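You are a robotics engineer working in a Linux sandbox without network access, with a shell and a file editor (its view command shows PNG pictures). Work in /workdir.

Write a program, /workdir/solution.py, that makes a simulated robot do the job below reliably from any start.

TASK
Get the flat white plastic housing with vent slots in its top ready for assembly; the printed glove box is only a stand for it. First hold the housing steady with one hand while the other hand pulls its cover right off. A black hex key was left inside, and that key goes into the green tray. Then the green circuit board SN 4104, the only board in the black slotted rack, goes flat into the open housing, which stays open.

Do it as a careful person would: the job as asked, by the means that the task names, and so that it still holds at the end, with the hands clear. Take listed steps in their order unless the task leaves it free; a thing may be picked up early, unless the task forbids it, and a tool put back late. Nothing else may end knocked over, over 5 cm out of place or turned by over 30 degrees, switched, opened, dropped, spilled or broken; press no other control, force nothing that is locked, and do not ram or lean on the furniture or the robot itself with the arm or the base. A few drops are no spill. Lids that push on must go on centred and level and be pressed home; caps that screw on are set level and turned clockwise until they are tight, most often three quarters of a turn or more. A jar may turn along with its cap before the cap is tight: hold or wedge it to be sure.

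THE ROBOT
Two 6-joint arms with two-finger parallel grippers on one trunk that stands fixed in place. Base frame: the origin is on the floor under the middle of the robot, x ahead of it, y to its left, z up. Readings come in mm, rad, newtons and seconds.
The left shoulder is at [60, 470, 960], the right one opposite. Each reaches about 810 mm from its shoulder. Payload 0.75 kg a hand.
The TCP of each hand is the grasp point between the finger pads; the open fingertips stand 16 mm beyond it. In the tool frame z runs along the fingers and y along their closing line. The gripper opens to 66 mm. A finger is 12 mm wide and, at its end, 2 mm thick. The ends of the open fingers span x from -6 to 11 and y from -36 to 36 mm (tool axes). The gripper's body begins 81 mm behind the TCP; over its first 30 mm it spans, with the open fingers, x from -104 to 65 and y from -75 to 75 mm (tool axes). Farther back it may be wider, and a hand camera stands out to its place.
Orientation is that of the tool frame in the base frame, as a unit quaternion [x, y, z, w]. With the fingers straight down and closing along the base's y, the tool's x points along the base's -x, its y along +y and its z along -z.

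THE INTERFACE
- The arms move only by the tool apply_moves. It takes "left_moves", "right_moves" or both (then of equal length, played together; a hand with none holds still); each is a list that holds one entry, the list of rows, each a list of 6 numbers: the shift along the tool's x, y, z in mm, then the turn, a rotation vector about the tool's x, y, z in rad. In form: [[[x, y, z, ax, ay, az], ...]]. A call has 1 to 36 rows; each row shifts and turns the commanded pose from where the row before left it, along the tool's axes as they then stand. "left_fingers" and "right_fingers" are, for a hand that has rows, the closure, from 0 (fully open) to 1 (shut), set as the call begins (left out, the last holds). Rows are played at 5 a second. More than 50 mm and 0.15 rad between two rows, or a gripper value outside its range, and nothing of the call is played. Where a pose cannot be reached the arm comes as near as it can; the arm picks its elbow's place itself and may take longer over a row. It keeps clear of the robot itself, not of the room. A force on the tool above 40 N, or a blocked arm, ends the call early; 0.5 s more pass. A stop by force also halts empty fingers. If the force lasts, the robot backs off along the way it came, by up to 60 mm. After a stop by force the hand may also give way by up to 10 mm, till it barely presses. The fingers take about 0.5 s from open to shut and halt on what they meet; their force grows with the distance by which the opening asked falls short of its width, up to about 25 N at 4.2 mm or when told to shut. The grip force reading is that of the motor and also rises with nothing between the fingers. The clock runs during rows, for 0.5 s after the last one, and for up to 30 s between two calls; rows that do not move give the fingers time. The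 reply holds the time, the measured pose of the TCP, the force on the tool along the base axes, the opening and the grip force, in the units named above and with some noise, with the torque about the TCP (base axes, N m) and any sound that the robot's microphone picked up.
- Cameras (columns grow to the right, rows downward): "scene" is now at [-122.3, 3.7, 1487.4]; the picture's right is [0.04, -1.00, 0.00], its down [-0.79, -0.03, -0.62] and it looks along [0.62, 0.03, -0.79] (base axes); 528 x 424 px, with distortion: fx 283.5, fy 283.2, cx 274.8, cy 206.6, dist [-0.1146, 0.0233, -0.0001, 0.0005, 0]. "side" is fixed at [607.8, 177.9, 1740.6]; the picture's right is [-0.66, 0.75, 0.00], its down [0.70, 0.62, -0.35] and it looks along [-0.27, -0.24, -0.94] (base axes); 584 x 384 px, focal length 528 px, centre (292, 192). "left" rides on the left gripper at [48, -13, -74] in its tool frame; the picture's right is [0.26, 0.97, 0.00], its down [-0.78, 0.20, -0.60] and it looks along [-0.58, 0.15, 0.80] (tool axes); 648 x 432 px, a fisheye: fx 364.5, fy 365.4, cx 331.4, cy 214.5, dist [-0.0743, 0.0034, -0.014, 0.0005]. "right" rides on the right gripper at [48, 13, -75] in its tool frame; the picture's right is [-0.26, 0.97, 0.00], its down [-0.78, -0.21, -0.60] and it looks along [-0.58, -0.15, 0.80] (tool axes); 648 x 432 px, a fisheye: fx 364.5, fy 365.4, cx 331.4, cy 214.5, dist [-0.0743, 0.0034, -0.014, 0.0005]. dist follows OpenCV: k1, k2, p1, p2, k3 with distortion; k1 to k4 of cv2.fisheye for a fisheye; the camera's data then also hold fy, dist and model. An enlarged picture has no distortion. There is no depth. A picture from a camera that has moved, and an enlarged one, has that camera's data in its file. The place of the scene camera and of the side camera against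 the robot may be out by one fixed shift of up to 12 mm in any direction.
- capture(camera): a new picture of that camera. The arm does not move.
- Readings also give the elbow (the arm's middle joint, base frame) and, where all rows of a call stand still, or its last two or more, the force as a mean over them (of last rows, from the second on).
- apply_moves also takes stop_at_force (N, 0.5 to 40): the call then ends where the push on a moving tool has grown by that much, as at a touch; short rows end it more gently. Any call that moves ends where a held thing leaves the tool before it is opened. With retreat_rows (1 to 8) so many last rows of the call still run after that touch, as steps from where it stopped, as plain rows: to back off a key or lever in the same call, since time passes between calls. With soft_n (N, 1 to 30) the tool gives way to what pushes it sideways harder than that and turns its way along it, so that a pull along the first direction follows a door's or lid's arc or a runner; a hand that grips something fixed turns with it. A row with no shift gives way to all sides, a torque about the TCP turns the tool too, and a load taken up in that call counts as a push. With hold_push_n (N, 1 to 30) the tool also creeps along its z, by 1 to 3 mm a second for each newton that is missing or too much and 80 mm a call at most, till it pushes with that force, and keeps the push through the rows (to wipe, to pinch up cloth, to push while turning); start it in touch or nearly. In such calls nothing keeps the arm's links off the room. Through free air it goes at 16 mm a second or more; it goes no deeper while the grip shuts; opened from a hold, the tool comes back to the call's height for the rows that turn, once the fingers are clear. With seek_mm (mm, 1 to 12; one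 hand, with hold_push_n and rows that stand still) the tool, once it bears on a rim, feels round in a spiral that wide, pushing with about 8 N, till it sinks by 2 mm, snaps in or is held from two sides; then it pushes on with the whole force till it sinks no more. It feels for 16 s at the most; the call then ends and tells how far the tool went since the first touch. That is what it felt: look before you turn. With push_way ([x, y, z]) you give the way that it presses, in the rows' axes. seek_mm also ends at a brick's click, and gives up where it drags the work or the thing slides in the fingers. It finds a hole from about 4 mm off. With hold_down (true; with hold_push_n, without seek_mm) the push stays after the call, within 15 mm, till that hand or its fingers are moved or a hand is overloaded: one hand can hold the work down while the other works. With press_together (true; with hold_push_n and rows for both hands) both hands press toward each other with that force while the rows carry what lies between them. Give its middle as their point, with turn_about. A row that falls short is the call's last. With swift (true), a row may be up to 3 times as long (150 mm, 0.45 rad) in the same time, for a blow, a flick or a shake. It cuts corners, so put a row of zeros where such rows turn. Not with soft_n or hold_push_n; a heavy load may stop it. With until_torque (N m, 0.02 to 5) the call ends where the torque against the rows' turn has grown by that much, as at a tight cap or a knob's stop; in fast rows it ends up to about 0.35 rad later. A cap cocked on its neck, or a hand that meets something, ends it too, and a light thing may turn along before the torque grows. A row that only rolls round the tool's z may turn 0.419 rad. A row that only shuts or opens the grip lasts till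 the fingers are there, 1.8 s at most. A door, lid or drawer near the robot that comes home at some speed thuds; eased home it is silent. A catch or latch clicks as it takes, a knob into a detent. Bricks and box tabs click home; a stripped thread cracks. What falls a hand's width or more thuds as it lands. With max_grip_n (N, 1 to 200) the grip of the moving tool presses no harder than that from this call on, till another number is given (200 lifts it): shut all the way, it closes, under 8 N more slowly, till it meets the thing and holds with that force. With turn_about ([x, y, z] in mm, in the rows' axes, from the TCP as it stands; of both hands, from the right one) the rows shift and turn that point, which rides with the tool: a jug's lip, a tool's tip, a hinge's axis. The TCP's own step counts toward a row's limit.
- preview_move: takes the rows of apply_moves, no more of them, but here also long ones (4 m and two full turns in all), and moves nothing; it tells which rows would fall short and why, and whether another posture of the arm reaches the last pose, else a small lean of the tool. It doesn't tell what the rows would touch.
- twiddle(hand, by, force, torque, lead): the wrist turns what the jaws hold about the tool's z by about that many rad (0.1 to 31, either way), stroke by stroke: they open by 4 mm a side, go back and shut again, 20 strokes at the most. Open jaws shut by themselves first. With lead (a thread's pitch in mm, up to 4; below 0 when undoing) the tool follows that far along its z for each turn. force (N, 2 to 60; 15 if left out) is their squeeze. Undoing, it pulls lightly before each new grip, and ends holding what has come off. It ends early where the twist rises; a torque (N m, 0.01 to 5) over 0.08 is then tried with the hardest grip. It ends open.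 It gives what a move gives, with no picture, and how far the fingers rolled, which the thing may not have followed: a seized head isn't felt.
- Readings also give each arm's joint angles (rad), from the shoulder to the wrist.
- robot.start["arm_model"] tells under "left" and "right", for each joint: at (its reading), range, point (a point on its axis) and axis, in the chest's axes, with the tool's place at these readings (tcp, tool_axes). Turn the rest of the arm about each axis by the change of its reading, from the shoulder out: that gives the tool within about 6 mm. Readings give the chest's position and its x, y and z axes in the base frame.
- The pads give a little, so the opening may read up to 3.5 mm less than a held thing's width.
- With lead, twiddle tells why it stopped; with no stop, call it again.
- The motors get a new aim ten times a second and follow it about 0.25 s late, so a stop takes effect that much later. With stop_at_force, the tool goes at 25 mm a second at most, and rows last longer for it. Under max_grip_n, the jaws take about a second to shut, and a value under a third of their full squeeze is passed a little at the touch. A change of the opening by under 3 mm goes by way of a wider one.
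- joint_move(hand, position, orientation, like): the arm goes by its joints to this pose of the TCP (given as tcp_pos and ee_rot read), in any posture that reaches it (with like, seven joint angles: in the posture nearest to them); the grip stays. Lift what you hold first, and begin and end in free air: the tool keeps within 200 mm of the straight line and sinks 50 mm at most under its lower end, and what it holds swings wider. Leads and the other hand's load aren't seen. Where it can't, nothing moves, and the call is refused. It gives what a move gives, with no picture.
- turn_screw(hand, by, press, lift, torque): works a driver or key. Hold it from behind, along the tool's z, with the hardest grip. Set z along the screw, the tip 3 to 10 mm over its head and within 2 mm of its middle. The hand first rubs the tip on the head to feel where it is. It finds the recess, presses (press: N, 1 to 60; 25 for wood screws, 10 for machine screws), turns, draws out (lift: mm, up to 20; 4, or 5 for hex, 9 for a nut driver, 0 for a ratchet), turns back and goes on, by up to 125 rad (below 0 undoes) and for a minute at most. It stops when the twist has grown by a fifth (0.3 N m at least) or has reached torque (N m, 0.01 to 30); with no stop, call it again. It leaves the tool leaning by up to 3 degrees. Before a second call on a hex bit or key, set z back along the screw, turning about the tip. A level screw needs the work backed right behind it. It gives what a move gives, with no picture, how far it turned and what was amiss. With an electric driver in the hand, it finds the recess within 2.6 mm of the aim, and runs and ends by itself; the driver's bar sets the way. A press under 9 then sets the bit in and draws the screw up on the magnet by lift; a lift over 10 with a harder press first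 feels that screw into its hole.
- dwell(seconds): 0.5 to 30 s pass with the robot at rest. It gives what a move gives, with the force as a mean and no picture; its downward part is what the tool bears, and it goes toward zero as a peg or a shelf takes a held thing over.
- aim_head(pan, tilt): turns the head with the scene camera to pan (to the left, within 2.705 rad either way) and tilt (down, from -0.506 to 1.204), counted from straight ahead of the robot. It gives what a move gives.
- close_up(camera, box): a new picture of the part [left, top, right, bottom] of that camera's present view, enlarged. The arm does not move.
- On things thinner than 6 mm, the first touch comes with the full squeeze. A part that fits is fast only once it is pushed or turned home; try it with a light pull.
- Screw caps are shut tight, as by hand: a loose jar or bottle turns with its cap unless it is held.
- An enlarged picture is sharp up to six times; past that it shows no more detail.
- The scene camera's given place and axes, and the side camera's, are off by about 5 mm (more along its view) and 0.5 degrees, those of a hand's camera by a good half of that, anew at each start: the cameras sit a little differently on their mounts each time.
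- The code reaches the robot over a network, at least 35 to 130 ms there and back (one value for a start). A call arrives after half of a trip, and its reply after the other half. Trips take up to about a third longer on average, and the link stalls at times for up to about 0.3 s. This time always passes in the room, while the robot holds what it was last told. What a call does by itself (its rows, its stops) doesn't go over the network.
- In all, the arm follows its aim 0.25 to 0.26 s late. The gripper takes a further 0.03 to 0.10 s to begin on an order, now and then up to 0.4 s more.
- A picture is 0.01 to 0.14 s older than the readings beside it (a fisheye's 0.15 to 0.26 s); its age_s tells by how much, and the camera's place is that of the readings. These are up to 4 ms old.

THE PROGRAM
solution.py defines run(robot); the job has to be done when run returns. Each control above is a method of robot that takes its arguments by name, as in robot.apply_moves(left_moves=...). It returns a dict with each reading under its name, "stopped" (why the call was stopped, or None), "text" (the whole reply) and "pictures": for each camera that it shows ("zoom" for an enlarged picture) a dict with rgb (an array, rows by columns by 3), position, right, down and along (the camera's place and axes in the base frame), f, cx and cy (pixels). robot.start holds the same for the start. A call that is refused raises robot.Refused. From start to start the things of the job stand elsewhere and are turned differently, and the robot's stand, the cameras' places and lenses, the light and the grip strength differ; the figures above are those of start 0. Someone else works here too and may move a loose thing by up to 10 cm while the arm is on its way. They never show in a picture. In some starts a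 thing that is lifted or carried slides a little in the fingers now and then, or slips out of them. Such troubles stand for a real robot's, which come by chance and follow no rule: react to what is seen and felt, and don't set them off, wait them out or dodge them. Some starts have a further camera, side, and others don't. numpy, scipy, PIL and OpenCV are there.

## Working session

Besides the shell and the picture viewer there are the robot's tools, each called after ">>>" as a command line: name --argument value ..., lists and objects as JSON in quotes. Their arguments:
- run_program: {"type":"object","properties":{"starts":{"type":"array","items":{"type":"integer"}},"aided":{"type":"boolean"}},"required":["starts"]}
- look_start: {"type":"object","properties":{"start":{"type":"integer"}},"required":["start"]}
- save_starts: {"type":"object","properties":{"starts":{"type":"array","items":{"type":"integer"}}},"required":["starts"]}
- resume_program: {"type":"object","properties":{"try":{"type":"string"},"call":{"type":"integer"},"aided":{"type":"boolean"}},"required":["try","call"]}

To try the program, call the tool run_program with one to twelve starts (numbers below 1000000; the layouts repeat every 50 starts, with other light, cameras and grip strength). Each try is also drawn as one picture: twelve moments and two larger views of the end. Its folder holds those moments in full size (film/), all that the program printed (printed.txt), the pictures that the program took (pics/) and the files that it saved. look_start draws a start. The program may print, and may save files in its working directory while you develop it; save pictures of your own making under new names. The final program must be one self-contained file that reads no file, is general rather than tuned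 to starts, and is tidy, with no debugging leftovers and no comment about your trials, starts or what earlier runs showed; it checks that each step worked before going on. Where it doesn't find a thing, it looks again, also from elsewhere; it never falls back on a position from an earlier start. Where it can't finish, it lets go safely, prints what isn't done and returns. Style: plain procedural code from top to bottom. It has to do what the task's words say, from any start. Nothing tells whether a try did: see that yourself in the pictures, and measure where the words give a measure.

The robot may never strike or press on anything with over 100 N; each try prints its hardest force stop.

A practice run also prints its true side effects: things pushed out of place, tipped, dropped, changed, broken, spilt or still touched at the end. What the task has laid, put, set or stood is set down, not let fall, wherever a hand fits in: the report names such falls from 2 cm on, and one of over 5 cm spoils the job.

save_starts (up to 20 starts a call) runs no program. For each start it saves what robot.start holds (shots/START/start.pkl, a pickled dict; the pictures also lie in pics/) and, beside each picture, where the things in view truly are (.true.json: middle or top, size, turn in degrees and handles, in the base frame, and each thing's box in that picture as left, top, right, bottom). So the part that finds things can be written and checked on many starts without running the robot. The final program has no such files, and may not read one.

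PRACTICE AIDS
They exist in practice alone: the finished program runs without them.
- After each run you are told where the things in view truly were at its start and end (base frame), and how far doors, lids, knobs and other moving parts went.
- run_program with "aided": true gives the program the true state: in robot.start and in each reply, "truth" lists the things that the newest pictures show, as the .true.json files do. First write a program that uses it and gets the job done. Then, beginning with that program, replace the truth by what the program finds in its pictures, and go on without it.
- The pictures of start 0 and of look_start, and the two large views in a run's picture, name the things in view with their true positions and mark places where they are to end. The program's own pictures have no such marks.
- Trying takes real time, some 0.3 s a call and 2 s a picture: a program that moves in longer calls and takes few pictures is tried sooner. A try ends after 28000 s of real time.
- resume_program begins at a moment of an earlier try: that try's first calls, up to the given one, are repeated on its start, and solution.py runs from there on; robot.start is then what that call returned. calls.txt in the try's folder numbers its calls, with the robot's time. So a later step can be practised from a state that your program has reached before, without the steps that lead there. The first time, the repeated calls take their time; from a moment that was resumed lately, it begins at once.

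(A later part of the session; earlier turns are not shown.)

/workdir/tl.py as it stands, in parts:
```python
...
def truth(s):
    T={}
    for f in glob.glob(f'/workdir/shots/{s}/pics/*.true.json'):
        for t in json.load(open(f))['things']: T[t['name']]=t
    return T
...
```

View /workdir/a.png

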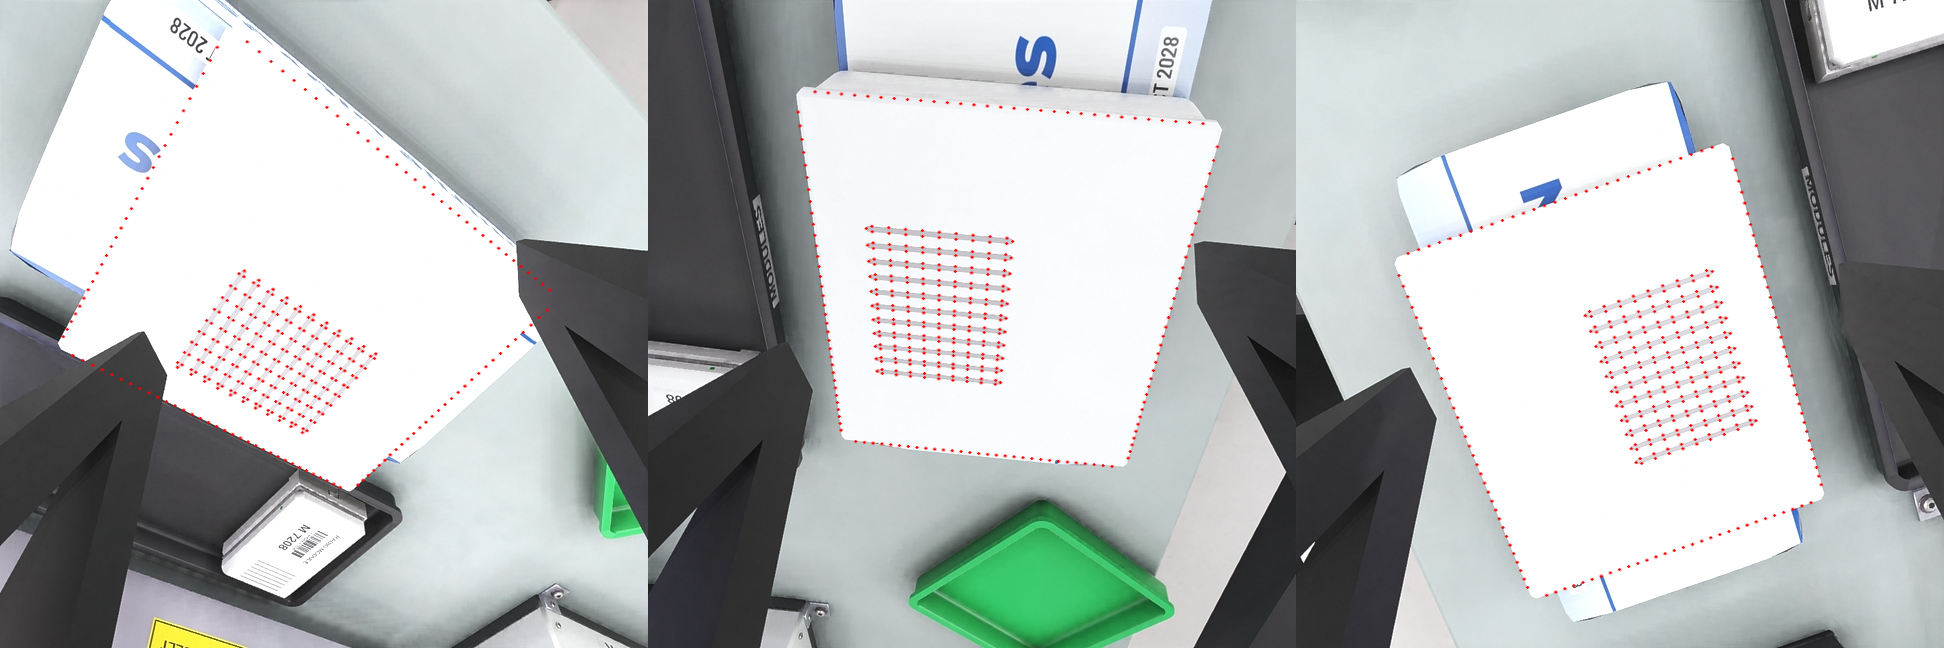

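```bash
cd /workdir; ls; cat lib0.py; cat kin.py
```

```text
V.pkl
a.png
an1.py
an2.py
an3.py
an4.py
an5.py
an6.py
b.png
exp.py
kin.py
lib.py
lib0.py
m_scene.png
m_side.png
mos.py
pics
runs
shots
solution.py
start0
tl.py
vis.py
import numpy as np, cv2, pickle
from scipy.spatial.transform import Rotation as Rot
np.set_printoptions(precision=1,suppress=True,linewidth=200)
S={}
def unit(v):
    v=np.array(v,float); return v/np.linalg.norm(v)
def frame(z,y):
    z=unit(z); y=np.array(y,float); y=unit(y-z*(y@z)); return np.column_stack([np.cross(y,z),y,z])
def rv(v): return Rot.from_rotvec(v).as_matrix()
def init(robot):
    S['robot']=robot; S['last']=robot.start
    S['cmd']={h:read(h) for h in ('left','right')}
    if 'truth' in robot.start: S['T']={t['name']:t for t in robot.start['truth']}
def read(h):
    r=S['last']; return np.array(r[h+'_tcp_pos'],float),Rot.from_quat(r[h+'_ee_rot']).as_matrix()
def rows_to(p0,R0,p1,R1,step=30,astep=0.12):
    w=Rot.from_matrix(R0.T@R1).as_rotvec()
    n=max(1,int(np.ceil(max(np.linalg.norm(p1-p0)/step,np.linalg.norm(w)/astep))))
    return [[*map(float,(R0@rv(w*i/n)).T@(p1-p0)/n),*map(float,w/n)] for i in range(n)]
def show(h,tag=''):
    r=S['last']; p,R=read(h); pc,Rc=S['cmd'][h]
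    print(tag,h,'t',r['time_s'],'p',p,'d',p-pc,'dr',np.degrees(Rot.from_matrix(R@Rc.T).as_rotvec()),'F',r[h+'_force'],'op',r[h+'_opening'],r[h+'_finger_force'],r['stopped'] or '',*[l for l in r['text'].split('\n') if ':' not in l or 'sound' in l or 'hear' in l or 'reach' in l])
def go(h,p=None,R=None,step=30,astep=0.12,fingers=None,rest=0,tag='',**kw):
    p0,R0=S['cmd'][h]
    p=p0 if p is None else np.array(p,float); R=R0 if R is None else R
    if not ik(h,p,R): print('UNREACHABLE',h,p)
    rows=rows_to(p0,R0,p,R,step,astep)+[[0.]*6]*rest
    while rows:
        a={h+'_moves':[rows[:36]]}; rows=rows[36:]
        if fingers is not None: a[h+'_fingers']=fingers
        S['last']=S['robot'].apply_moves(**a,**kw)
        if S['last']['stopped']: break
    S['cmd'][h]=(p,R); show(h,tag)
    if S['last']['stopped']: S['cmd'][h]=read(h)
    return S['last']
def pic(cam):
    r=S['robot'].capture(camera=cam); upd(r); return r['pictures'][cam]
def upd(r):
    if 'truth' in r:
        for t in r['truth']: S['T'][t['name']]=t
def project(c,P):
    d=np.atleast_2d(P)-c['position']; x,y,z=d@c['right'],d@c['down'],d@c['along']
    fy=c.get('fy',c['f'])
    if c.get('model')=='fisheye':
        r=np.hypot(x,y); t=np.arctan2(r,z); k=c['dist']; td=t*(1+k[0]*t**2+k[1]*t**4+k[2]*t**6+k[3]*t**8); s=td/np.maximum(r,1e-9); a,b=x*s,y*s
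    else:
        a,b=x/z,y/z
        if 'dist' in c:
            k=c['dist']; r2=a*a+b*b; g=1+k[0]*r2+k[1]*r2**2+k[4]*r2**3
            a,b=a*g+2*k[2]*a*b+k[3]*(r2+2*a*a),b*g+k[2]*(r2+2*b*b)+2*k[3]*a*b
    return np.column_stack([c['cx']+c['f']*a,c['cy']+fy*b])
def zoom(cam,P,half,c=None):
    c=c or S['robot'].start['pictures'][cam] if cam in('side','scene') else (c or pic(cam))
    u,v=project(c,P)[0]; w=c['f']*half/np.linalg.norm(np.array(P)-c['position']); H,W=c['rgb'].shape[:2]
    b=[max(0,u-w),max(0,v-w*H/W),min(W,u+w),min(H,v+w*H/W)]
    r=S['robot'].close_up(camera=cam,box=[int(x) for x in b]); upd(r); return r['pictures']['zoom']
def true(*names):
    for n in names:
        t=S['T'].get(n); print('  ',n,t and (t['centre'],t['yaw'],t['tilt']),end='')
    print()
SIDE={'left':-1,'right':1}
UPPER,BEND,FORE,HAND=305.94,0.1974,300.0,200.0
LO=np.array([-3.054,-1.815,0.035,-3.054,-1.833,-3.054]); HI=np.array([3.054,1.222,3.107,3.054,2.199,3.054])
FLANGE=np.array([[0,0,1.],[0,1,0],[-1,0,0]])
def rx(a): return rv([a,0,0])
def ry(a): return rv([0,a,0])
def rz(a): return rv([0,0,a])
def shoulder(h): return np.array([60.,-470.*SIDE[h],960.])
def fk(h,q):
    s=SIDE[h]; A=rz(s*q[0]); e=shoulder(h)+A@ry(q[1]+BEND)@[0,0,UPPER]
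    A=A@ry(q[1]+q[2]-np.pi/2); w=e+A@[FORE,0,0]
    R=A@rx(s*q[3])@ry(q[4])@rx(s*q[5])@FLANGE
    return w+HAND*R[:,2],R
def ik(h,p,R):
    s=SIDE[h]; w=np.array(p)-HAND*R[:,2]-shoulder(h); d=np.linalg.norm(w)
    if not 150<d<UPPER+FORE-0.5: return []
    psi=np.arctan2(w[1],w[0]); lean=np.arctan2(np.hypot(w[0],w[1]),w[2])
    q1=lean-np.arccos((d*d+UPPER**2-FORE**2)/(2*d*UPPER))-BEND
    q2=np.pi-np.arccos((UPPER**2+FORE**2-d*d)/(2*UPPER*FORE))+BEND
    M=(rz(psi)@ry(q1+q2-np.pi/2)).T@R@FLANGE.T
    out=[]
    for g in (1,-1):
        b=g*np.arccos(np.clip(M[0,0],-1,1)); a=np.arctan2(g*M[1,0],-g*M[2,0]); c=np.arctan2(g*M[0,1],g*M[0,2])
        q=np.array([s*psi,q1,q2,s*a,b,s*c])
        if np.all(q>LO) and np.all(q<HI): out.append(q)
    return out
def joints(h): return np.delete(S['last'][h+'_joint angles'],2)
def path_rows(poses):
    rows=[]
    for (p0,R0),(p1,R1) in zip(poses[:-1],poses[1:]): rows+=rows_to(p0,R0,p1,R1,48,0.145)
    return rows
def jgo(h,p,R,flip=None,fingers=None,tag='',rest=1):
    q0=joints(h); c=ik(h,p,R)
    if flip is not None: c=[q for q in c if q[4]*flip>0]
    q1=min(c,key=lambda q:np.abs(q-q0).sum()); print('   q',np.round(q1,2).tolist())
    S['last']=S['robot'].joint_move(hand=h,position=[float(x) for x in p],orientation=Rot.from_matrix(R).as_quat().tolist(),like=np.insert(q1,2,0).tolist())
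    S['cmd'][h]=(np.array(p,float),R); show(h,tag)
import sys
def run(robot):
    out=sys.stdout; sys.stdout=open('log.txt','w')
    try: init(robot); body(robot)
    finally: sys.stdout.close(); sys.stdout=out
CAMP={'left':np.array([48,-13,-74.]),'right':np.array([48,13,-75.])}
def jmove(h,p,R,fingers=None,tag='',rest=2,flip=1):
    p0,R0=S['cmd'][h]; c0=ik(h,p0,R0); qn=joints(h)
    q0=min(c0,key=lambda q:np.abs(q-qn).sum())
    c=[q for q in ik(h,p,R) if q[4]*flip>0]
    if not c: print('no ik',p); return False
    q1=c[0]; n=int(np.ceil(np.abs(q1-q0).max()/0.07))+1
    poses=[fk(h,q0+(q1-q0)*i/n) for i in range(n+1)]
    rows=path_rows(poses)+[[0.]*6]*rest
    while rows:
        a={h+'_moves':[rows[:36]]}; rows=rows[36:]
        if fingers is not None: a[h+'_fingers']=fingers
        S['last']=S['robot'].apply_moves(**a)
    S['cmd'][h]=(np.array(p,float),R); show(h,tag); S['dq']=q1-q0; S['qc']=q1
    return True
def lean(az,pitch,roll=0):
    az,pitch,roll=np.radians([az,pitch,roll]); return rz(az)@ry(pitch)@rx(roll)@FLANGE
```

```bash
cd /workdir; cat vis.py; cat tl.py; cat mos.py; cat exp.py; ls runs
```

```text
from scipy.ndimage import map_coordinates, gaussian_filter1d
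def axes(c): return np.column_stack([c['right'],c['down'],c['along']])
def top_view(c,R,t,half,k,img=None):
    """The picture redrawn on the plane z=0 of the frame (R,t); rows follow its x, columns its y."""
    g=(np.arange(int(2*half*k))+.5)/k-half; X,Y=np.meshgrid(g,g,indexing='ij')
    P=t+X.reshape(-1,1)*R[:,0]+Y.reshape(-1,1)*R[:,1]
    uv=project(c,P); uv[(P-c['position'])@c['along']<5]=-9
    return cv2.remap(c['rgb'] if img is None else img,uv.astype(np.float32).reshape(len(g),len(g),2),None,cv2.INTER_LINEAR)
def line(a,b,n,step=3.0,trim=1.0):
    a,b=np.array(a,float),np.array(b,float); L=np.linalg.norm(b-a); d=(b-a)/L
    s=np.linspace(trim,L-trim,max(1,int((L-2*trim)/step+0.613)+1)) if L>2*trim+1 else np.array([L/2])
    return np.column_stack([a+s[:,None]*d,np.tile(d,(len(s),1)),np.tile(n,(len(s),1))])
def rectangle(x0,x1,y0,y1,z,bright=1,step=3.0,trim=1.0):
    return np.vstack([line([x0,y0,z],[x0,y1,z],[bright,0,0],step,trim),line([x1,y0,z],[x1,y1,z],[-bright,0,0],step,trim),
                      line([x0,y0,z],[x1,y0,z],[0,bright,0],step,trim),line([x0,y1,z],[x1,y1,z],[0,-bright,0],step,trim)])
def seek_edges(c,grey,R,t,E,reach,either=False):
    P=E[:,:3]@R.T+t; uv=project(c,P)
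    d=project(c,P+0.1*E[:,3:6]@R.T)-uv; n=np.column_stack([-d[:,1],d[:,0]]); n/=np.linalg.norm(n,axis=1,keepdims=True)+1e-12
    m=((project(c,P+0.1*E[:,6:9]@R.T)-uv)*n).sum(1)*10; n*=np.sign(m)[:,None]; m=np.abs(m)
    span=np.maximum(reach*m,1.5); K=int(np.ceil(min(span.max(),40)*2))+4; s=np.arange(-K,K+1)*0.5
    tan=np.column_stack([-n[:,1],n[:,0]]); prof=0
    for a in (-1.5,0,1.5):
        Q=uv[:,None]+s[None,:,None]*n[:,None]+a*tan[:,None]
        prof=prof+map_coordinates(grey,[Q[...,1],Q[...,0]],order=1,cval=np.nan)/3
    g=gaussian_filter1d(prof,1.6,axis=1,order=1)*2
    if either is not False: g=np.where(np.reshape(either,(-1,1)),np.abs(g),g)
    g=np.nan_to_num(g); peak=(g>=np.roll(g,1,1))&(g>=np.roll(g,-1,1))&(np.abs(s)<=span[:,None]); peak[:,[0,-1]]=False
    i=np.argmax(np.where(peak,g*(1-0.5*(s/span[:,None])**2),0),1); i=np.clip(i,1,len(s)-2); r=np.arange(len(E))
    a,b,e=g[r,i-1],g[r,i],g[r,i+1]; off=s[i]+0.25*(a-e)/np.minimum(a-2*b+e,-1e-9)
    ok=peak[r,i]&(b>1.5)&(m>0.25)
    return uv+off[:,None]*n,n,ok,b
def grey_of(c): return c['rgb'].astype(np.float32).mean(2)
def fit_pose(c,R,t,E,reaches=(3,2,1.2,0.8),either=False,grey=None):
    grey=grey_of(c) if grey is None else grey
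    for reach in reaches:
        q,n,ok,b=seek_edges(c,grey,R,t,E,reach,either)
        if ok.sum()<12: return R,t,0.0
        X,q,n=E[ok,:3],q[ok],n[ok]; pxmm=c['f']/np.linalg.norm(t-c['position'])
        for it in range(5):
            P=X@R.T+t; uv=project(c,P); res=((q-uv)*n).sum(1)
            G=np.column_stack([((project(c,P+0.01*e)-uv)*n).sum(1)*100 for e in np.eye(3)])
            J=np.hstack([np.cross(P-t,G),G]); sg=max(0.4,reach*pxmm*0.25); w=1/(1+(res/sg)**2)**2
            x=np.linalg.solve(J.T@(J*w[:,None])+np.diag([30,30,30,1e-3,1e-3,1e-3]),J.T@(w*res))
            R,t=rv(x[:3])@R,t+x[3:]
    return R,t,float((np.abs(res)<1.0).sum()/len(E))
def match(img,tpl,k,angles,scales=(1,)):
    best=(-1,None,0); n=tpl.shape[0]
    for a in angles:
        for s in scales:
            M=cv2.getRotationMatrix2D(((n-1)/2,(n-1)/2),np.degrees(a),s)
            r=cv2.matchTemplate(img,cv2.warpAffine(tpl,M,(n,n)),cv2.TM_CCOEFF_NORMED)
            _,v,_,(j,i)=cv2.minMaxLoc(r)
            if v>best[0]: best=(v,(np.array([i,j])+n/2-img.shape[0]/2)/k,a)
    return best
def paint(boxes,half,k):
    g=(np.arange(int(2*half*k)*4)+.5)/k/4-half; im=np.zeros((len(g),len(g)),np.float32)
    for x0,x1,y0,y1,v in boxes: im[np.ix_((g>x0)&(g<x1),(g>y0)&(g<y1))]=v
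    return cv2.resize(im,None,fx=.25,fy=.25,interpolation=cv2.INTER_AREA)
SLOT_Y=(np.arange(11)-5)*6.0
SLOTS=np.vstack([rectangle(-5,45,y-1,y+1,0,-1,6,2) for y in SLOT_Y])
COVER=np.vstack([SLOTS,rectangle(-63.5,63.5,-71,71,-0.7,1,4,6)])
def fit_points(c,R,t,X,q):
    for it in range(12):
        P=X@R.T+t; uv=project(c,P)
        G=np.stack([(project(c,P+0.01*e)-uv)*100 for e in np.eye(3)],2)
        J=np.concatenate([np.cross((P-t)[:,None],G),G],2).reshape(-1,6)
        x=np.linalg.solve(J.T@J+np.diag([300,300,300,1e-3,1e-3,1e-3]),J.T@(q-uv).ravel())
        R,t=rv(x[:3])@R,t+x[3:]
    return R,t
def slot_ends(c,t,half,k):
    g=cv2.GaussianBlur(top_view(c,np.eye(3),t,half,k,grey_of(c)),(0,0),0.45*k)
    cl=cv2.morphologyEx(g,cv2.MORPH_CLOSE,cv2.getStructuringElement(cv2.MORPH_ELLIPSE,(int(5*k)|1,)*2))
    r=(cl-g)/(cl+1)
    for level in (0.06,0.03,0.1,0.015):
        n,lab,st,_=cv2.connectedComponentsWithStats(((r>level)&(cl>90)).astype(np.uint8))
        bars=[]
        for i in np.flatnonzero((st[:,4]>30*k*k)&(st[:,4]<300*k*k)):
            x,y,w,h=st[i,:4]; p=(np.argwhere(lab[y:y+h,x:x+w]==i)+[y+.5,x+.5])/k-half
            m=p.mean(0); ev,vec=np.linalg.eigh(np.cov(p.T)); d=vec[:,1]*np.sign(vec[0,1]+1e-9); s=(p-m)@d
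            if 36<np.ptp(s)<68 and ev[0]<2.2: bars.append([m+d*s.min(),m+d*s.max()])
        bars=np.array(bars).reshape(-1,2,2); mid=bars.mean(1)
        for b in bars:
            d=unit(b[1]-b[0]); along=(mid-b.mean(0))@d; side=(mid-b.mean(0))@[-d[1],d[0]]
            row=np.flatnonzero((np.abs(along)<12)&(side>-1)&(side<78)); row=row[np.argsort(side[row])]
            if len(row)==11 and np.ptp(np.diff(side[row]))<2.5:
                return np.column_stack([bars[row].reshape(-1,2)+t[:2],np.full(22,t[2])])
def find_cover(c,t,half=130,k=2):
    P=slot_ends(c,np.array(t,float),half,k)
    if P is None: return None
    X=np.array([[x,y,0] for y in SLOT_Y for x in (-5,45)]); d=(P[1::2]-P[::2]).mean(0); R=rz(np.arctan2(d[1],d[0]))
    R,t=fit_points(c,R,P.mean(0)-R@X.mean(0),X,project(c,P))
    R,t,q=fit_pose(c,R,t,SLOTS,(2,1.2))
    R,t,_=fit_pose(c,R,t,COVER,(2.5,1.5,1))
    return R,t,q
import json,pickle,glob,numpy as np
def truth(s):
    T={}
    for f in glob.glob(f'/workdir/shots/{s}/pics/*.true.json'):
        for t in json.load(open(f))['things']: T[t['name']]=t
    return T
def start(s): return pickle.load(open(f'/workdir/shots/{s}/start.pkl','rb'))
import sys,numpy as np
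from PIL import Image
def mos(files,cols,out,scale=1):
    ims=[np.array(Image.open(f).convert('RGB')) if isinstance(f,str) else f for f in files]
    h=max(i.shape[0] for i in ims); w=max(i.shape[1] for i in ims)
    rows=(len(ims)+cols-1)//cols
    M=np.zeros((h*rows,w*cols,3),np.uint8)
    for k,i in enumerate(ims): M[k//cols*h:k//cols*h+i.shape[0],k%cols*w:k%cols*w+i.shape[1]]=i
    I=Image.fromarray(M)
    if scale!=1: I=I.resize((int(I.width*scale),int(I.height*scale)),Image.LANCZOS)
    I.save(out)
if __name__=='__main__':
    mos(sys.argv[3:],int(sys.argv[1]),'/workdir/a.png',float(sys.argv[2]))
def body(robot):
    H=np.array(S['T']['board housing']['centre']); B=np.array(S['T']['circuit board']['centre'])
    rng=np.random.default_rng(1); log=[]
    go('left',[250,450,1100])
    for h in ('right','left'):
        s=SIDE[h]; n=0
        while n<22:
            obj=B if (h=='right' and n>=14) else H+[10,0,20]
            R=lean(s*rng.uniform(10,100),rng.uniform(35,100),rng.choice([0,0,0,0,90,-90,160])+rng.uniform(-15,15))
            v=R@unit([-0.45,-0.12*s,0.85]); p=obj-v*rng.uniform(190,260)-R@CAMP[h]
            c=[q for q in ik(h,p,R) if q[4]>0.3]
            if not c or p[2]<975 or v[2]>-0.6: continue
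            jmove(h,p,R); n+=1
            c=pic(h); z=zoom(h,obj,105,c)
            log.append(dict(h=h,obj='board' if obj is B else 'cover',qc=S['qc'],dq=S['dq'],q=joints(h),read=read(h),pic=c,zoom=z,T=dict(S['T'])))
        jmove(h,[250,-450*s,1100],lean(0,90))
    pickle.dump(log,open('cal.pkl','wb'))
004_start3
004_start4
004_start6
005_start3
006_start3
007_start39
008_start6
009_start39
010_start2
010_start39
```

View /workdir/start0/pics/000_scene.png

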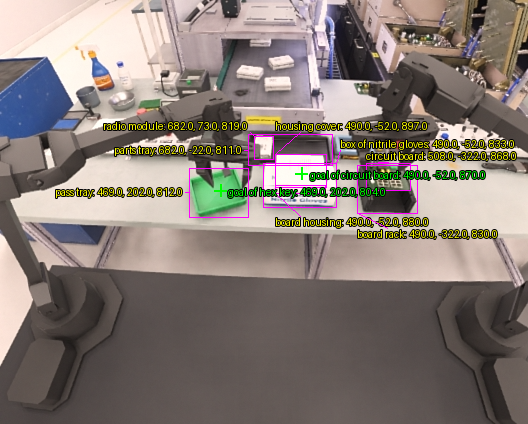

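View /workdir/start0/pics/000_side.png

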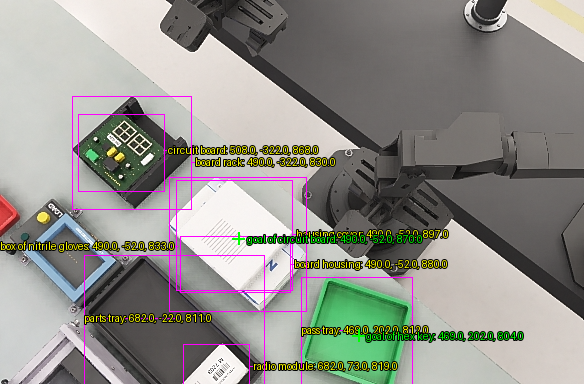

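```bash
cd /workdir; cat an3.py; python3 -c "
from tl import *
for k,t in truth(0).items(): print(k,{a:b for a,b in t.items() if a not in('name','box')})
"; ls runs/009_start39 runs/009_start39/film runs/008_start6
```

```text
from lib import *
from mos import mos
from scipy.optimize import least_squares
np.set_printoptions(precision=2)
LL={st:pickle.load(open(f'runs/010_start{st}/cal.pkl','rb')) for st in (39,2)}
def cover_E(p,outline=True):
    x0,x1,pitch,w,zz=p
    E=[rectangle(x0,x1,(i-5)*pitch-w/2,(i-5)*pitch+w/2,0,-1,6,2) for i in range(11)]
    if outline: E.append(rectangle(-64+zz,64-zz,-71.5+zz,71.5-zz,-0.7,1,4,6))
    return np.vstack(E)
def board_E(p):
    fx,fy0,fy1,fa,fb,bar,fz,lx,ly,la,lb=p[:11]
    E=[rectangle(-55,55,-62.5,62.5,0,1,4,9)]
    for fy in (fy0,fy1):
        E.append(rectangle(fx-fa,fx+fa,fy-fb,fy+fb,fz,1,3,2))
        for sx in (-1,1):
            for sy in (-1,1):
                E.append(rectangle(*sorted([fx+sx*bar/2,fx+sx*(fa-bar)]),*sorted([fy+sy*bar/2,fy+sy*(fb-bar)]),fz,-1,4,3))
    E.append(rectangle(lx-la,lx+la,ly-lb,ly+lb,0.1,1,3,1.5))
    return np.vstack(E)
def ridge(im,k):
    g=cv2.GaussianBlur(im.astype(np.float32).mean(2),(0,0),0.4*k); K=cv2.getStructuringElement(cv2.MORPH_ELLIPSE,(int(4.5*k)|1,)*2)
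    cl=cv2.morphologyEx(g,cv2.MORPH_CLOSE,K); return np.clip((cl-g)/(cl+1),0,0.12)*(g>110)
pc=[-5,45,6,2,0.5]; pb=[-30.9,18,-22,15.2,17.06,2.09,3.5,-6.2,-25,4.6,15.14]
if __name__=='__main__':
  V=[]
  for st,L in LL.items():
    for e in L:
        c=e['zoom']; k=1.5
        if e['obj']=='cover':
            t=np.array(e['T']['housing cover']['centre'])+[0,0,3]
            r=find_cover(c,t)
            if r is None: print('miss'); continue
            R,t,q=r; v=1
        else:
            t=np.array(e['T']['circuit board']['centre']); t[2]=861.6
            bx=[]
            for fy in (20,-20):
                bx+=[(-15,15,fy-17,fy+17,1)]+[(*sorted([sx,sx*13]),*sorted([fy+sy,fy+sy*15]),0) for sx in(-1,1) for sy in(-1,1)]
            g=top_view(c,np.eye(3),t+[0,0,3],120,k).astype(np.float32).mean(2); g=cv2.morphologyEx(g,cv2.MORPH_TOPHAT,np.ones((7,7)))
            v,xy,a=match(g,paint(bx,44,k),k,np.radians(np.arange(-9,10,3)),(0.9,0.95,1,1.05))
            R=rz(a); t=t+[*xy,0]-R@[-30.9,-2,0]
            R,t,q=fit_pose(c,R,t,board_E(pb),(3,3,2,1.2,1.2))
        e['pose']=(R,t); e['score']=(v,q); e['st']=st; V.append(e)

  for obj,fn,p in (('cover',cover_E,pc),):
    W=[e for e in V if e['obj']==obj and e['score'][1]>0.3][::(3 if obj=='cover' else 1)]
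    for rep in range(3):
        E0=fn(p); ei=np.zeros(len(E0),bool)
        if obj=='board': ei[:len(rectangle(-55,55,-62.5,62.5,0,1,4,9))]=True
        obs=[seek_edges(e['zoom'],grey_of(e['zoom']),*e['pose'],E0,2 if rep<1 else 1,ei) for e in W]
        D=np.array([(fn(np.array(p)+1e-4*d)[:,:3]-E0[:,:3])*1e4 for d in np.eye(len(p))])
        def f(x):
            X=E0[:,:3]+np.tensordot(x[:len(p)],D,1); out=[x[:len(p)]*(0.1 if obj=='board' else np.array([.1,.1,.1,.1,100]))]
            for i,(e,(q,n,ok,b)) in enumerate(zip(W,obs)):
                y=x[len(p)+6*i:][:6]; R,t=e['pose']
                out.append(((q-project(e['zoom'],X@(rv(y[:3]/100)@R).T+t+y[3:]))*n).sum(1)[ok])
            return np.concatenate(out)
        r=least_squares(f,np.zeros(len(p)+6*len(W)),loss='cauchy',f_scale=0.5,max_nfev=12)
        p=np.array(p)+r.x[:len(p)]
        for i,e in enumerate(W):
            y=r.x[len(p)+6*i:][:6]; e['pose']=(rv(y[:3]/100)@e['pose'][0],e['pose'][1]+y[3:])
        print(obj,p,np.median(np.abs(r.fun)))
  pickle.dump(V,open('V.pkl','wb'))
board housing {'centre': [490.0, -52.0, 880.0], 'size': [143.0, 128.0, 28.0], 'yaw': -90.0, 'tilt': 0, 'foot_top_z': [866.0, 894.0]}
green pass tray {'top': [469.0, 202.0, 804.0], 'size': [135.0, 140.0], 'yaw': 23.0}
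circuit board {'centre': [508.0, -322.0, 868.0], 'size': [125.0, 110.0, 17.0], 'yaw': -90.0, 'tilt': 0, 'foot_top_z': [860.0, 877.0]}
near housing well {'top': [490.0, -52.0, 870.0], 'size': [135.0, 120.0], 'yaw': -90.0}
pass tray {'centre': [469.0, 202.0, 812.0], 'size': [145.0, 150.0, 25.0], 'yaw': 23.0, 'tilt': 0, 'foot_top_z': [800.0, 825.0]}
housing cover {'centre': [490.0, -52.0, 897.0], 'size': [143.0, 128.0, 6.0], 'yaw': -90.0, 'tilt': 0, 'foot_top_z': [894.0, 900.0]}
box of nitrile gloves {'centre': [490.0, -52.0, 833.0], 'size': [215.0, 122.0, 66.0], 'yaw': -90.0, 'tilt': 0, 'foot_top_z': [800.0, 866.0]}
board rack {'centre': [490.0, -322.0, 830.0], 'size': [146.0, 150.0, 60.0], 'yaw': -90.0, 'tilt': 0, 'foot_top_z': [800.0, 860.0]}
radio module {'centre': [682.0, 73.0, 819.0], 'size': [100.0, 62.0, 30.0], 'yaw': -2.0, 'tilt': 0, 'foot_top_z': [804.0, 834.0]}
belt direction switch {'centre': [678.0, 350.0, 886.0], 'handles': [[676.0, 350.0, 891.0]], 'moves': 'turns', 'axis': [0.0, 1.0, 0.0], 'pivot': [690.0, 350.0, 860.0], 'now': -25.0, 'shut_open': [-25.0, 25.0]}
parts tray {'centre': [682.0, -22.0, 811.0], 'size': [290.0, 135.0, 22.0], 'yaw': -90.0, 'tilt': 0, 'foot_top_z': [800.0, 822.0]}
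runs/008_start6:
calls.txt
film
film.png
log.txt
pics
printed.txt
solution.py

runs/009_start39:
calls.txt
film
film.png
log.txt
pics
printed.txt
solution.py

runs/009_start39/film:
00_0s.png
01_7s.png
02_7s.png
03_12s.png
04_18s.png
05_18s.png
06_24s.png
07_24s.png
08_30s.png
09_39s.png
10_39s.png
11_39s.png
```

View /workdir/runs/009_start39/film.png

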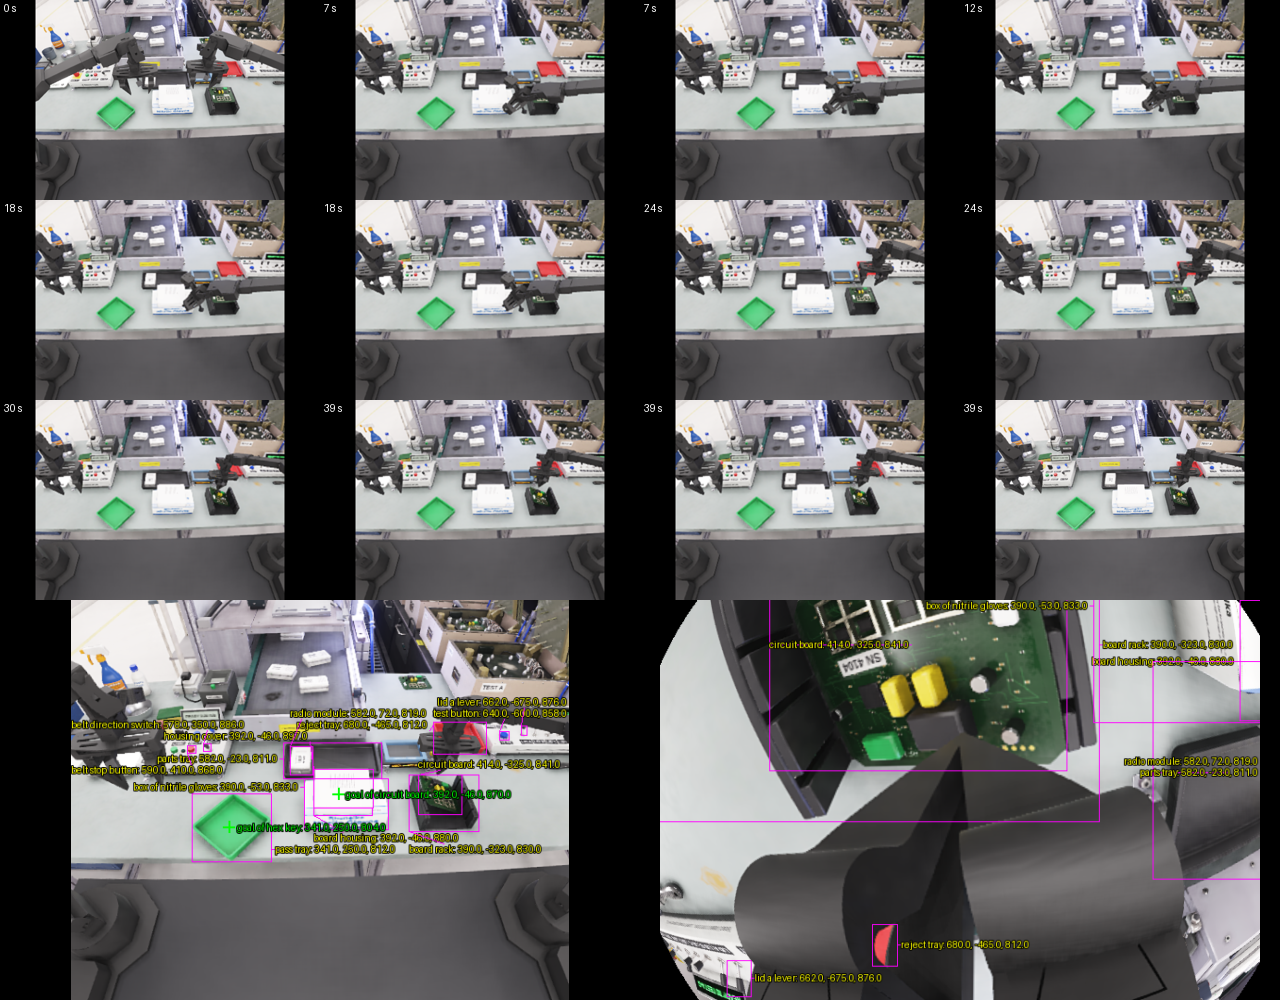

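```bash
cd /workdir; cat runs/009_start39/log.txt | cut -c1-260; sed -n '/^def body/,$p' runs/009_start39/solution.py; cat runs/009_start39/printed.txt; ls runs/009_start39/pics
```

```text
 left t 2.5 p [ 252.   327.  1099.2] d [ 2.  -3.  -0.8] dr [-0.3  0.1  0. ] F [7.8, -6.1, 5.2] op 66.1 0.0 
 right t 4.8 p [ 304.7 -147.8  990. ] d [ 2.4  0.4 -4.1] dr [-0.9  0.4 -0.6] F [8.2, 12.2, 2.4] op 66.1 0.1 
 right t 6.7 p [ 317.5 -129.5  897.6] d [1.1 4.6 6.5] dr [ 0.6 -0.4 -0. ] F [0.9, 3.3, 6.7] op 66.1 0.1 
 right t 8.7 p [ 329.2 -120.   893.4] d [-1.4 -0.1  2.3] dr [ 0.2 -0.2 -0.1] F [-7.9, -10.6, -0.6] op 66.1 0.0 
   housing cover ([390.0, -53.0, 897.0], -90.0, 0)   board housing ([390.0, -53.0, 880.0], -90.0, 0)
 right t 10.6 p [ 329.7 -120.   893.7] d [-0.9 -0.1  2.6] dr [ 0.  -0.2 -0. ] F [-7.8, -11.0, -0.9] op 46.0 0.1 
   housing cover ([390.0, -53.0, 897.0], -90.0, 0)   board housing ([390.0, -53.0, 880.0], -90.0, 0)
 right t 12.4 p [ 329.9 -119.8  893.7] d [-0.7  0.1  2.6] dr [ 0.1 -0.1 -0.1] F [-3.6, -1.9, 2.5] op 40.1 0.2 
   housing cover ([390.0, -52.0, 897.0], -90.0, 0)   board housing ([390.0, -52.0, 880.0], -90.0, 0)
 right t 14.2 p [ 329.9 -119.7  893.7] d [-0.7  0.2  2.6] dr [ 0.2 -0.1 -0.1] F [-3.0, -2.7, 2.3] op 32.9 0.1 
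   housing cover ([389.0, -51.0, 897.0], -91.0, 0)   board housing ([389.0, -51.0, 880.0], -91.0, 0)
 right t 16.0 p [ 330.  -120.2  893.5] d [-0.6 -0.3  2.4] dr [ 0.   0.1 -0.1] F [-7.2, -8.3, -0.1] op 26.1 0.0 
   housing cover ([391.0, -47.0, 897.0], -91.0, 0)   board housing ([391.0, -47.0, 880.0], -91.0, 0)
 right t 17.8 p [ 330.  -119.8  893.7] d [-0.6  0.1  2.6] dr [ 0.1  0.1 -0.2] F [-5.3, -6.3, 1.2] op 19.9 0.1 
   housing cover ([392.0, -46.0, 897.0], -91.0, 0)   board housing ([392.0, -46.0, 880.0], -91.0, 0)
 right t 19.6 p [ 321.6 -130.2  885. ] d [ 1.6  0.3 -6.1] dr [-0.7  0.7 -0.3] F [9.9, 11.7, -2.7] op 20.0 0.1 
   housing cover ([392.0, -46.0, 897.0], -91.0, 0)   board housing ([392.0, -46.0, 880.0], -91.0, 0)
 right t 21.0 p [ 319.7 -133.7  962.1] d [ -0.3  -3.2 -12. ] dr [-1.2  0.7 -0. ] F [0.1, -1.2, -9.0] op 66.0 0.0 
 right t 23.7 p [ 385.7 -323.2  979.8] d [-2.3 -0.2  1.8] dr [0.5 0.2 0.5] F [-13.4, -4.5, -5.1] op 66.0 0.0 
 right t 25.6 p [ 436.4 -306.8  929.1] d [-4.6  2.2  1.1] dr [0.5 0.3 0. ] F [-13.9, -5.8, -1.0] op 66.0 0.1 
 right t 28.0 p [ 443.9 -305.   894.1] d [ 2.9  4.  14.1] dr [ 1.1 -1.3 -0.1] F [5.6, 2.8, 21.7] op 42.9 0.0 
 right t 30.2 p [ 441.1 -306.2  883.1] d [0.1 2.8 3.1] dr [ 0.7 -0.2 -0.1] F [1.8, 0.7, 3.2] op 0.0 20.3 
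   circuit board ([414.0, -325.0, 841.0], -90.0, 26)
 right t 32.3 p [ 437.4 -307.9  906.8] d [ -3.6   1.1 -13.2] dr [-0.1  1.8  0. ] F [-2.4, -1.4, -9.5] op 0.0 20.6 
   circuit board ([414.0, -325.0, 841.0], -90.0, 26)
 right t 38.6 p [ 438.7 -307.6  909.3] d [ -2.3   1.4 -10.7] dr [ 0.   1.4 -0.1] F [3.0, 2.5, -6.4] op 0.0 19.9 
   circuit board ([414.0, -325.0, 841.0], -90.0, 26)
def body(robot):
    H=np.array(S['T']['board housing']['centre']); B=np.array(S['T']['circuit board']['centre'])
    go('left',[250,330,1100])
    pit=np.radians(62); d=unit([1,1,0]); z=d*np.cos(pit)+np.array([0,0,-np.sin(pit)]); R=frame(z,[-1,1,0])
    C=H+[-64,-71.5,0]
    tip=C+d*14
    go('right',tip-16*z-d*40+[0,0,100],R)
    go('right',tip-16*z-d*20+[0,0,-3],R,rest=2); pic('right')
    go('right',tip-16*z+[0,0,-3],R,step=5,rest=2); pic('right'); zoom('scene',C,100); true('housing cover','board housing')
    for f in (0.3,0.4,0.5,0.6,0.7):
        go('right',fingers=f,rest=3); zoom('scene',C,100); true('housing cover','board housing')
    go('right',tip-16*z-d*15+[0,0,-3],R,step=5,rest=2); zoom('scene',C,100); true('housing cover','board housing')
    go('right',tip-16*z-d*15+[0,0,80],R,fingers=0)
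    R=frame([0,0,-1],[0,1,0])
    go('right',B+[-20,0,110],R,rest=2); c=pic('right'); zoom('right',B,100,c)
    go('right',B+[33,14,60],R,rest=2); c=pic('right'); zoom('right',B,100,c)
    go('right',B+[33,14,12],R,rest=2,fingers=0.35,step=10); c=pic('right'); zoom('scene',B,100)
    go('right',fingers=1,rest=4);  c=pic('right'); zoom('scene',B,100); true('circuit board')
    go('right',B+[33,14,52],R,rest=2,step=10); c=pic('right'); zoom('scene',B,100); zoom('side',B,150);true('circuit board')
    go('right',rest=25); zoom('scene',B,100);true('circuit board')
000_left.json
000_left.png
000_right.json
000_right.png
000_scene.json
000_scene.png
000_side.json
000_side.png
005_right.json
005_right.png
007_right.json
007_right.png
008_zoom.json
008_zoom.png
010_zoom.json
010_zoom.png
013_zoom.json
013_zoom.png
015_zoom.json
015_zoom.png
017_zoom.json
017_zoom.png
020_zoom.json
020_zoom.png
022_zoom.json
022_zoom.png
026_right.json
026_right.png
027_zoom.json
027_zoom.png
029_right.json
029_right.png
030_zoom.json
030_zoom.png
032_right.json
032_right.png
033_zoom.json
033_zoom.png
036_right.json
036_right.png
037_zoom.json
037_zoom.png
039_right.json
039_right.png
040_zoom.json
040_zoom.png
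041_zoom.json
041_zoom.png
044_zoom.json
044_zoom.png
```

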